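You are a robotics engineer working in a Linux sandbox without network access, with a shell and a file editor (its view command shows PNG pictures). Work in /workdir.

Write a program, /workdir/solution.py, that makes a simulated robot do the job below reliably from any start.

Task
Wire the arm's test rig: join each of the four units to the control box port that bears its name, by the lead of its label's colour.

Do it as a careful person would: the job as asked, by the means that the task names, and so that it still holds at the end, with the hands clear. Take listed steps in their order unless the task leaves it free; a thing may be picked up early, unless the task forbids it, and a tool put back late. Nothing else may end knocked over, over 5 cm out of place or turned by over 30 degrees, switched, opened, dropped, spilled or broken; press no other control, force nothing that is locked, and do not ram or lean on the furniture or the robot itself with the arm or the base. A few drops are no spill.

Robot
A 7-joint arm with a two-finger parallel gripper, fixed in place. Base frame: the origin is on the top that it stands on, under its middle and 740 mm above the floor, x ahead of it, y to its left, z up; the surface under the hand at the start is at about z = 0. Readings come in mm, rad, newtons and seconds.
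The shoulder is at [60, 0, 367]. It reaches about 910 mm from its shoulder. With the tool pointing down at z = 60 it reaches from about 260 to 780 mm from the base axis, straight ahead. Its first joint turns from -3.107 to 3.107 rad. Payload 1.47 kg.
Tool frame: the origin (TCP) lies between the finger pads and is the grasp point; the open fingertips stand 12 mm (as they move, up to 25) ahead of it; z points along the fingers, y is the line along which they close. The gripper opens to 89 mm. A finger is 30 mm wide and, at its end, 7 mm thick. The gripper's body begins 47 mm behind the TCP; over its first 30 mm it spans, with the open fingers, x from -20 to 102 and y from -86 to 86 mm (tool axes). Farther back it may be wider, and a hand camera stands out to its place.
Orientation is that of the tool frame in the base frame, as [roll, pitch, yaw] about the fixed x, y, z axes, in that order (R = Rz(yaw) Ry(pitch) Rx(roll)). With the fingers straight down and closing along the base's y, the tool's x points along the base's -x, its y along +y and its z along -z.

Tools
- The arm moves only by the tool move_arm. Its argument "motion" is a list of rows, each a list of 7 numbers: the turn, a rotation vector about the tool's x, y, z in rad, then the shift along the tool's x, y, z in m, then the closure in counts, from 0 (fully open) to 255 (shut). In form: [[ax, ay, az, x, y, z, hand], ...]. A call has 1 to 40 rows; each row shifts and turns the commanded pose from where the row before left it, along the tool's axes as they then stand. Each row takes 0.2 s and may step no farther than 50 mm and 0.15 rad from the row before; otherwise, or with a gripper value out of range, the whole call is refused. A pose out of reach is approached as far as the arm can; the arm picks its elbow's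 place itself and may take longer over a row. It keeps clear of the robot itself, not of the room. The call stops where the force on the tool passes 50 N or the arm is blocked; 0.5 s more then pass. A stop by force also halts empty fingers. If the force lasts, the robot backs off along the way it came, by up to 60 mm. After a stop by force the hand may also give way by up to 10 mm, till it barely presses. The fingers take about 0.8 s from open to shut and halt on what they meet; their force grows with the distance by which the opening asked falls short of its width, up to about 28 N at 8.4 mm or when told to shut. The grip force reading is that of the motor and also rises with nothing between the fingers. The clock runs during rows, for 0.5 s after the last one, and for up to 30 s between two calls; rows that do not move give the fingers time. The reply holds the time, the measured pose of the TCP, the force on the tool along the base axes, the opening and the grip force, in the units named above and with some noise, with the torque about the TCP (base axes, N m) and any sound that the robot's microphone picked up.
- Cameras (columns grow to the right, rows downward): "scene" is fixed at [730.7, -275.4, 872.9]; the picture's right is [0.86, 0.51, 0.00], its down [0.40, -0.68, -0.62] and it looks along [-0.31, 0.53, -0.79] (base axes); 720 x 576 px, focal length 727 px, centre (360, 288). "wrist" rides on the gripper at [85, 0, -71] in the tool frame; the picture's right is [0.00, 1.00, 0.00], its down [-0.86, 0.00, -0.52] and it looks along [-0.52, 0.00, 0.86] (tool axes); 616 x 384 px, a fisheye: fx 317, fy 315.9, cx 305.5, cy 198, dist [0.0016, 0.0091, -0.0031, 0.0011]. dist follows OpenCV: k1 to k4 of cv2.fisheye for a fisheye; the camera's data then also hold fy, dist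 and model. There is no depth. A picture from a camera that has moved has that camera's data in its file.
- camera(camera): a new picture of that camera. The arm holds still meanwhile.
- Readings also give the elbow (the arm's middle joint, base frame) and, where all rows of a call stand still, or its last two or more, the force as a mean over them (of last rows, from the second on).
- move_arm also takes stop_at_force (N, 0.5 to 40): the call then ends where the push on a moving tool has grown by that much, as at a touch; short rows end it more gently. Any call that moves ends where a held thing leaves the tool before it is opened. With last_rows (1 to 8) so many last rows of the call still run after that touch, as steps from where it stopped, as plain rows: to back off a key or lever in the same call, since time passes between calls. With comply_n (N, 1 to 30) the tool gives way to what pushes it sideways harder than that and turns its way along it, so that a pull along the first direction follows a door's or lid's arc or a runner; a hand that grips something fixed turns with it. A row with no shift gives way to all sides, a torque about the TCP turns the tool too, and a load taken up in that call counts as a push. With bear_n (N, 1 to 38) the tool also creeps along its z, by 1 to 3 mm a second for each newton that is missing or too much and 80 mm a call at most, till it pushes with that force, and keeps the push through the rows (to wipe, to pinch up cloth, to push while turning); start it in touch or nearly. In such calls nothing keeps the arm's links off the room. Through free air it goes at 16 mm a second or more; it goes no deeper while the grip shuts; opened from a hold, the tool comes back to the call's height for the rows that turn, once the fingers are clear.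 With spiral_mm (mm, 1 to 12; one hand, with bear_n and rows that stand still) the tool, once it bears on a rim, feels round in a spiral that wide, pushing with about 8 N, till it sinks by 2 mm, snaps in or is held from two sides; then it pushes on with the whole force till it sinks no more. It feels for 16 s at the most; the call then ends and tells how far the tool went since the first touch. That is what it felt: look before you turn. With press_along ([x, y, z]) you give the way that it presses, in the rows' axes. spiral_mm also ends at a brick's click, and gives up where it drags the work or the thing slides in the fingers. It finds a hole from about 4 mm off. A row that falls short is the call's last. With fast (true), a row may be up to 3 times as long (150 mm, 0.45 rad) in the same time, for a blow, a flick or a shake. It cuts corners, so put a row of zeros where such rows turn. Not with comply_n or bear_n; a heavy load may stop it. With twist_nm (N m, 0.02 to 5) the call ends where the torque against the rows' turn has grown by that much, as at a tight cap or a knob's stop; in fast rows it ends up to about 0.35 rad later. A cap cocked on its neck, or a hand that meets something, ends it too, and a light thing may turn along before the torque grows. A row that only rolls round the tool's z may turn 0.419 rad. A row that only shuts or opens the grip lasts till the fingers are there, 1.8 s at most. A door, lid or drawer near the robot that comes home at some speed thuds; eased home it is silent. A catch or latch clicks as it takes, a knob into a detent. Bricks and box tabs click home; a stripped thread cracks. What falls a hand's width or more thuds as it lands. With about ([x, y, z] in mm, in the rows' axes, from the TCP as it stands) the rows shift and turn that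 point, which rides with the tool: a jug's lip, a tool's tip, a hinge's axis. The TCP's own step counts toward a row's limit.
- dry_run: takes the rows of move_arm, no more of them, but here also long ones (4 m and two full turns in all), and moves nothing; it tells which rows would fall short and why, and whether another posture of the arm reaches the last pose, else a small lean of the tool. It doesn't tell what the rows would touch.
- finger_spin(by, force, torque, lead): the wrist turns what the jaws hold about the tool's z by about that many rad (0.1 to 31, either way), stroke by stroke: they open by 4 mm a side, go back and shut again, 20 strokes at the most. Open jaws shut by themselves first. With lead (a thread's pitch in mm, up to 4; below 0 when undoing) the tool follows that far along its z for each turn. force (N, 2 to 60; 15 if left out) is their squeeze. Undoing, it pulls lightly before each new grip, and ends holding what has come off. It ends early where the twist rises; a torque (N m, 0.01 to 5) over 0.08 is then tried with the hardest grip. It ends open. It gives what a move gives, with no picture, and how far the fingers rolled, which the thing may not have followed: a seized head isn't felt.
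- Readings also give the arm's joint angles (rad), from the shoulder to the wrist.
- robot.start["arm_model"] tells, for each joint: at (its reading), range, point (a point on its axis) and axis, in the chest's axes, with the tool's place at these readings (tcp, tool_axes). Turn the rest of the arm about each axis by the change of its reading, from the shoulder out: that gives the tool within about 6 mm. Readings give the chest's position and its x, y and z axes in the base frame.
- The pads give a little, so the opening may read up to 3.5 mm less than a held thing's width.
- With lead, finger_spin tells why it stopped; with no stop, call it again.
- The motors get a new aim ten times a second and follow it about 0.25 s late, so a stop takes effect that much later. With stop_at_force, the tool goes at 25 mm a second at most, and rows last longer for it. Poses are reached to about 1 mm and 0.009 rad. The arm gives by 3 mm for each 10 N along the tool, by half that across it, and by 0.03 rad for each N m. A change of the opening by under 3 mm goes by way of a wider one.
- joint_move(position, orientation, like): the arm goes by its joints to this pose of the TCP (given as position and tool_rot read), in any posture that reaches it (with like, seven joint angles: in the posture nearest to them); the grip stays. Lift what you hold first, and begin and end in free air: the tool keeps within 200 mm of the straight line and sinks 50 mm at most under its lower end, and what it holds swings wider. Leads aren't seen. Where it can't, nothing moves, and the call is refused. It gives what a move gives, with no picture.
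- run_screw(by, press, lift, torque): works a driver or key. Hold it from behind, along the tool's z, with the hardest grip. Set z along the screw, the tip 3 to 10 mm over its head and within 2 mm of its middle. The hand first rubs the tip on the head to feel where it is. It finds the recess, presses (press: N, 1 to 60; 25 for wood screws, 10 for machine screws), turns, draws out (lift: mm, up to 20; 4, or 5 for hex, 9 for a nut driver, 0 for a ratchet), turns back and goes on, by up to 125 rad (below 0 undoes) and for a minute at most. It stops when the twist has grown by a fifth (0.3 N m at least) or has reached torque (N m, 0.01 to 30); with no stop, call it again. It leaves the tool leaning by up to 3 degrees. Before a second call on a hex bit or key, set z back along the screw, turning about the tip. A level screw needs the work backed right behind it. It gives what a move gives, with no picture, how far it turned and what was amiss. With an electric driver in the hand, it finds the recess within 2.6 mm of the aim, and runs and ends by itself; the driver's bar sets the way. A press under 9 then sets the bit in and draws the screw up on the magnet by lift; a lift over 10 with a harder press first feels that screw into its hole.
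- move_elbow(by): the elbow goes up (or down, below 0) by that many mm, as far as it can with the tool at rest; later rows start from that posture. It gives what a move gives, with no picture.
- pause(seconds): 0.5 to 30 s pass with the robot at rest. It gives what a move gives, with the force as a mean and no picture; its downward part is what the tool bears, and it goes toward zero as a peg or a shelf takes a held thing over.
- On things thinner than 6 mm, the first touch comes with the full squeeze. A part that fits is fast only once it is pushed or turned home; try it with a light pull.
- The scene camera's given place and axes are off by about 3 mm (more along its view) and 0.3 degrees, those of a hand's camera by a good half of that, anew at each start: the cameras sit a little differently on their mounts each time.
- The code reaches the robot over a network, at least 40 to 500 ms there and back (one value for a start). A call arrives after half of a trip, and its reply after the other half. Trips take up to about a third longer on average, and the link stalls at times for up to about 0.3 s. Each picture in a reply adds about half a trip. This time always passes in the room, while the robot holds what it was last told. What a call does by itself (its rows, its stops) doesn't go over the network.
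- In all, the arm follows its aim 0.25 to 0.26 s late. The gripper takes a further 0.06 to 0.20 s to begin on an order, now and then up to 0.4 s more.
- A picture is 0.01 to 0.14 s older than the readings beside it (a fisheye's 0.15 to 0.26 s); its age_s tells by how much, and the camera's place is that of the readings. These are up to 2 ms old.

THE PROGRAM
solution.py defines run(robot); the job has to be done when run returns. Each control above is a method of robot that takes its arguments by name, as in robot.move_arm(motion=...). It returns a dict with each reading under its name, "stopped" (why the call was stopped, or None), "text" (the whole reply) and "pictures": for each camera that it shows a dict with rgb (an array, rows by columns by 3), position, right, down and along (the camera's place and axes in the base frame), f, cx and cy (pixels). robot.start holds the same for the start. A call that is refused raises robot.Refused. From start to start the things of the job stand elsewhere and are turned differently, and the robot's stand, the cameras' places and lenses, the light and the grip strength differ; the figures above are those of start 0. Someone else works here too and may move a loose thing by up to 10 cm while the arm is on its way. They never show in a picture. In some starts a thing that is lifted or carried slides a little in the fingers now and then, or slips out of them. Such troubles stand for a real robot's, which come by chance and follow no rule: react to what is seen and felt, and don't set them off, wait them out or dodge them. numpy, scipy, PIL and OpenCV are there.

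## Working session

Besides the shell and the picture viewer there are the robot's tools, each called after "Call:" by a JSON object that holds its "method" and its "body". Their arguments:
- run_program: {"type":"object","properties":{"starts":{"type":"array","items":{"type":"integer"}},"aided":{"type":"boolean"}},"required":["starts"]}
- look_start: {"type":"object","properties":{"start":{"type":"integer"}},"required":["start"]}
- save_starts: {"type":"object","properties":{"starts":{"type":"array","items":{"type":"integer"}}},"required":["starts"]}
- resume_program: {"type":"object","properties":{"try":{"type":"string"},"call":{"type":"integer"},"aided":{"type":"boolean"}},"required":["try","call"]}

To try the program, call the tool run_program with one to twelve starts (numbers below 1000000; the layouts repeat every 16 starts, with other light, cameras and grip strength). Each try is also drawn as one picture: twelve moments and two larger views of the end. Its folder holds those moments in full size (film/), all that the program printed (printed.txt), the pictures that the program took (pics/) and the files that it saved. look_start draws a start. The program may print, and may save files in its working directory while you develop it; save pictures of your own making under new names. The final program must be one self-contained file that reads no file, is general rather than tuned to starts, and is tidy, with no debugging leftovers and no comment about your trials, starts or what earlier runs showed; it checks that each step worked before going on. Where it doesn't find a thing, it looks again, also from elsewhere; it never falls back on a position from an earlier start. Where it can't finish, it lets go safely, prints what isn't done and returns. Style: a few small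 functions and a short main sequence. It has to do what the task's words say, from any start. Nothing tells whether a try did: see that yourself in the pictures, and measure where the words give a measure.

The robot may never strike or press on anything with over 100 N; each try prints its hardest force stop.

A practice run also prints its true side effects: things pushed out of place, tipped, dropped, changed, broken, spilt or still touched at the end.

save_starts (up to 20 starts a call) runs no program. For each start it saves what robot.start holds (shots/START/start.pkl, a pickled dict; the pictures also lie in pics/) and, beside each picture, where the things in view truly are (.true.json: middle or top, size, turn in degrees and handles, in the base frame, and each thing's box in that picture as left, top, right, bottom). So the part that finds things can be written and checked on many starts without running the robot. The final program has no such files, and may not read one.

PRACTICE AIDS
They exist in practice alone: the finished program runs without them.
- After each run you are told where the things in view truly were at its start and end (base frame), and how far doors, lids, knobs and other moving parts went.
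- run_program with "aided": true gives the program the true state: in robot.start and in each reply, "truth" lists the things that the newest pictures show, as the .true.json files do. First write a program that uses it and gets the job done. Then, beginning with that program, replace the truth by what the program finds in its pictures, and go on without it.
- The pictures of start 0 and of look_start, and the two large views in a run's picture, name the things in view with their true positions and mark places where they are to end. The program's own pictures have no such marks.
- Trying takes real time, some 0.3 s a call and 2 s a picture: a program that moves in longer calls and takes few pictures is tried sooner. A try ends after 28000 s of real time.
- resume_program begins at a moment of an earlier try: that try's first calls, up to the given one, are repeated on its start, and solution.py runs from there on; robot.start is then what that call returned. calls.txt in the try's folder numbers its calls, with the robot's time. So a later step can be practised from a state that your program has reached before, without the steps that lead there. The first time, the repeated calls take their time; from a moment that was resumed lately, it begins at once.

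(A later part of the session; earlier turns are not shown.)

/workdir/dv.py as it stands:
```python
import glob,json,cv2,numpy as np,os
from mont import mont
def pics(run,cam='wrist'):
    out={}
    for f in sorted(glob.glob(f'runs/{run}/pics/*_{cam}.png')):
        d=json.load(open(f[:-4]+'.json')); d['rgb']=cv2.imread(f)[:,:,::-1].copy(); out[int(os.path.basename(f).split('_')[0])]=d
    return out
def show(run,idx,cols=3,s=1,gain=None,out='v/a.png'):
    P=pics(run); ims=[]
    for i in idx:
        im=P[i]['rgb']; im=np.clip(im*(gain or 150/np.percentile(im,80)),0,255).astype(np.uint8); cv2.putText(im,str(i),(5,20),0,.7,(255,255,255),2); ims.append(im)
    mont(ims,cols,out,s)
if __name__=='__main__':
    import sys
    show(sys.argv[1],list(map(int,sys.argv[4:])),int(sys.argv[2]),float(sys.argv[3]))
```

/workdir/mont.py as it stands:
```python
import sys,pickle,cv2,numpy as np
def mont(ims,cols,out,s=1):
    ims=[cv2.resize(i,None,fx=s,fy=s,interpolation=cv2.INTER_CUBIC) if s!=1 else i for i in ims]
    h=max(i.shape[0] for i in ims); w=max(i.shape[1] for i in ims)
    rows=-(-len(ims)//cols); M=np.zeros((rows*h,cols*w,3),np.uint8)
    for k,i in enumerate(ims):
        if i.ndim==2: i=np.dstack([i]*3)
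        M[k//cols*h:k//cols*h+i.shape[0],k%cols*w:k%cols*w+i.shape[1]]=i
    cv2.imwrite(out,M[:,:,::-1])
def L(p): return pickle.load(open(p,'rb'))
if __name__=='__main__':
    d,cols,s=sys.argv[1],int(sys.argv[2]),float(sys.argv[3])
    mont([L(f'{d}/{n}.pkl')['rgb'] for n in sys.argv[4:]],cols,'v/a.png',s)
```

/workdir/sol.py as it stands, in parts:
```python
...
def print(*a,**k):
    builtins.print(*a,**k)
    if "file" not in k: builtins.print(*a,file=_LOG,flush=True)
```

View /workdir/v/a.png

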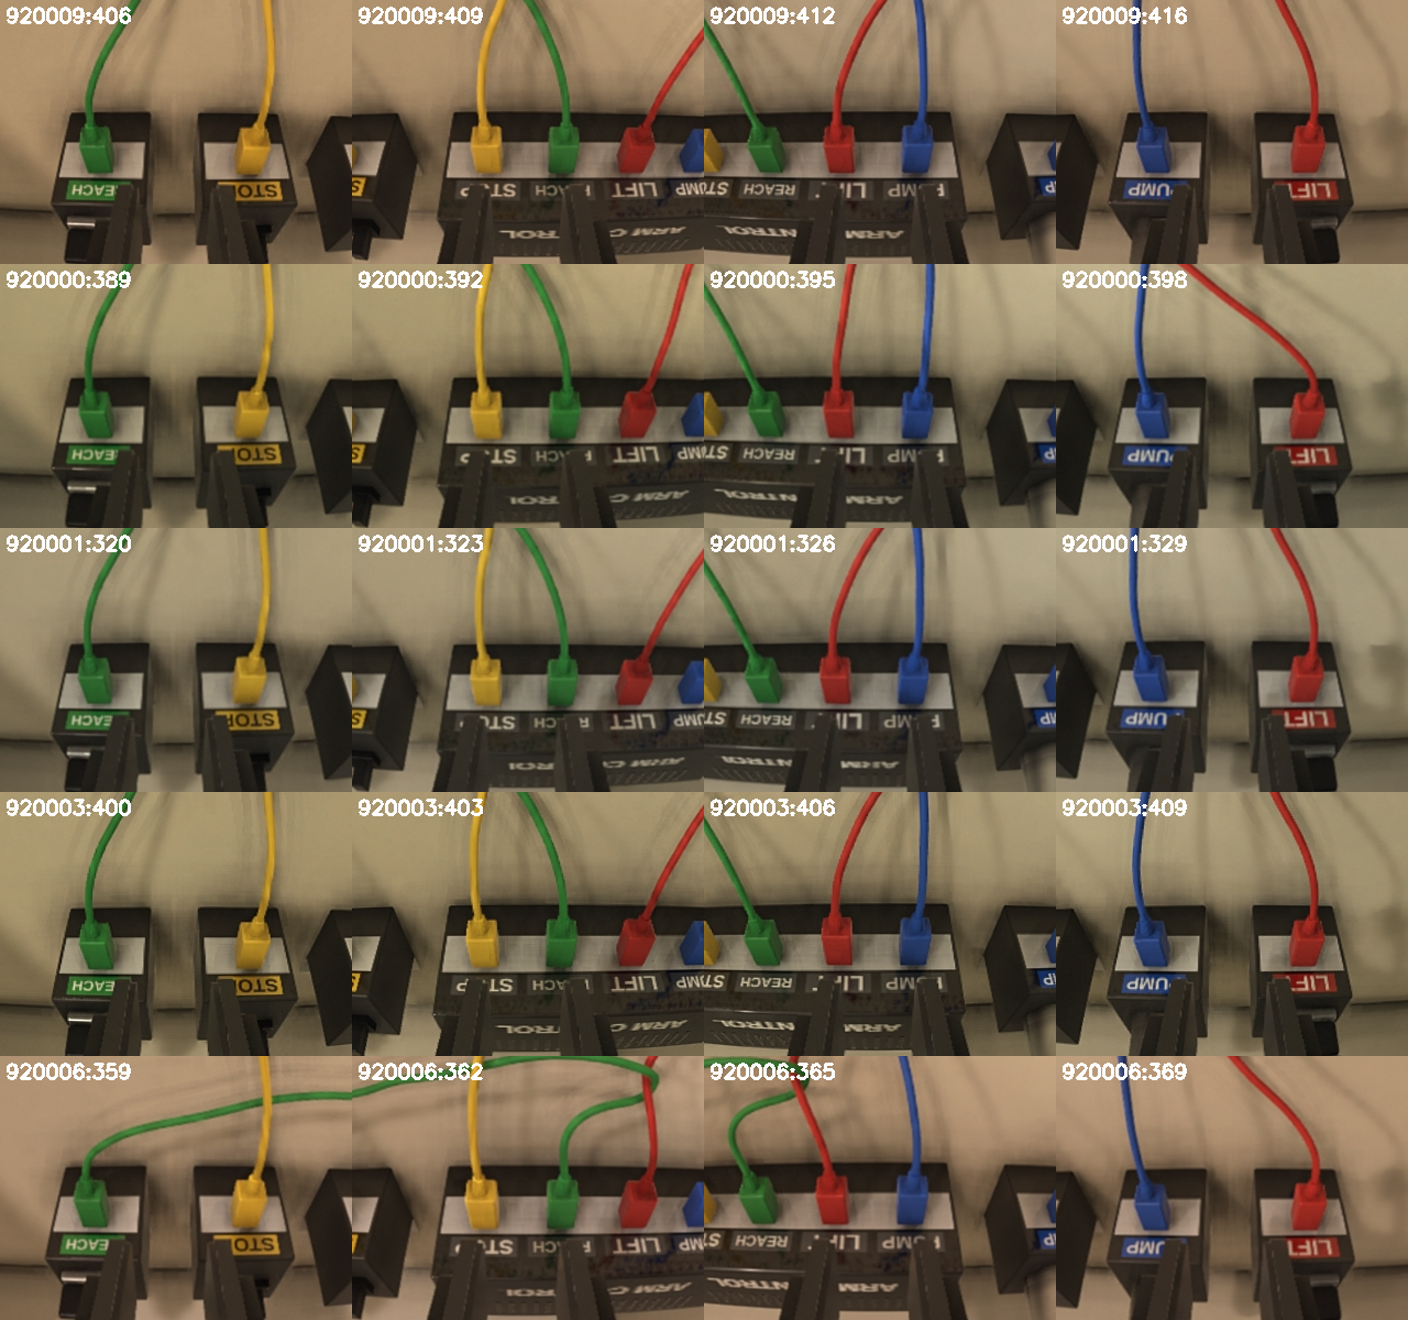

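```bash
cd /workdir && python3 - <<'EOF'
from dv import pics
from mont import mont
import numpy as np, cv2
ims=[]
def add(run,P,i):
    im=P[i]['rgb']; im=np.clip(im*(150/np.percentile(im,80)),0,255).astype(np.uint8)
    cv2.putText(im,f"{run[9:]}:{i}",(5,25),0,.8,(255,255,255),2); ims.append(im)
run='051_start920005'; P=pics(run); ks=sorted(P); j=ks.index(59)
for i in ks[j-1:j+2]: add(run,P,i)
run='051_start920007'; P=pics(run)
ks=[k for k in sorted(P) if k>190 and P[k]['position'][2]>270]; print(ks)
for i in ks[-12:]: add(run,P,i)
mont(ims,3,'v/a.png',0.75)
EOF
```

```text
[205, 231, 260, 271, 286, 324, 335, 353, 391, 425, 456]
```

View /workdir/v/a.png

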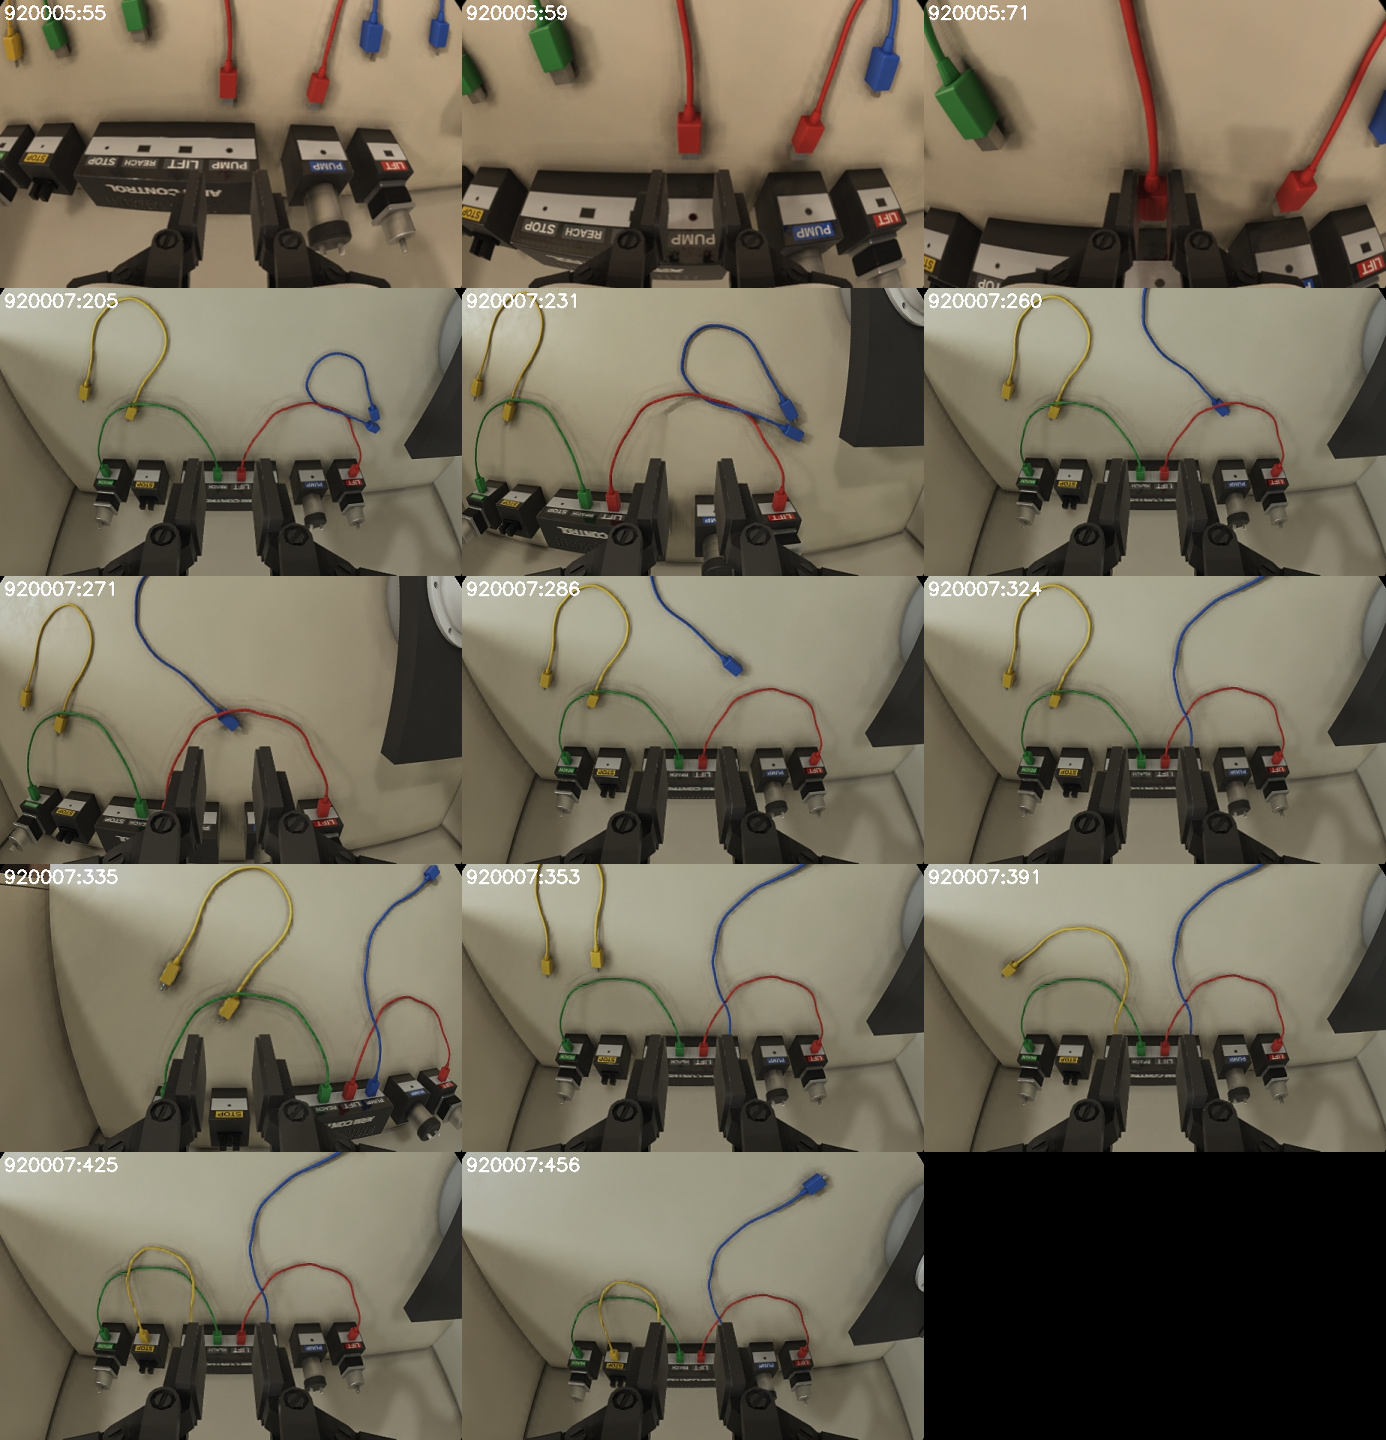

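```bash
cd /workdir && cmp solution.py runs/051_start920007/solution.py && cmp solution.py runs/050_start920008/solution.py && echo "same as tested" ; grep -nE "DEV|log\(|open\(|pickle|truth|imread|imwrite" solution.py; awk 'length>120' solution.py | wc -l; python3 -m py_compile solution.py && wc -l solution.py
```

```text
same as tested
0
1018 solution.py
```

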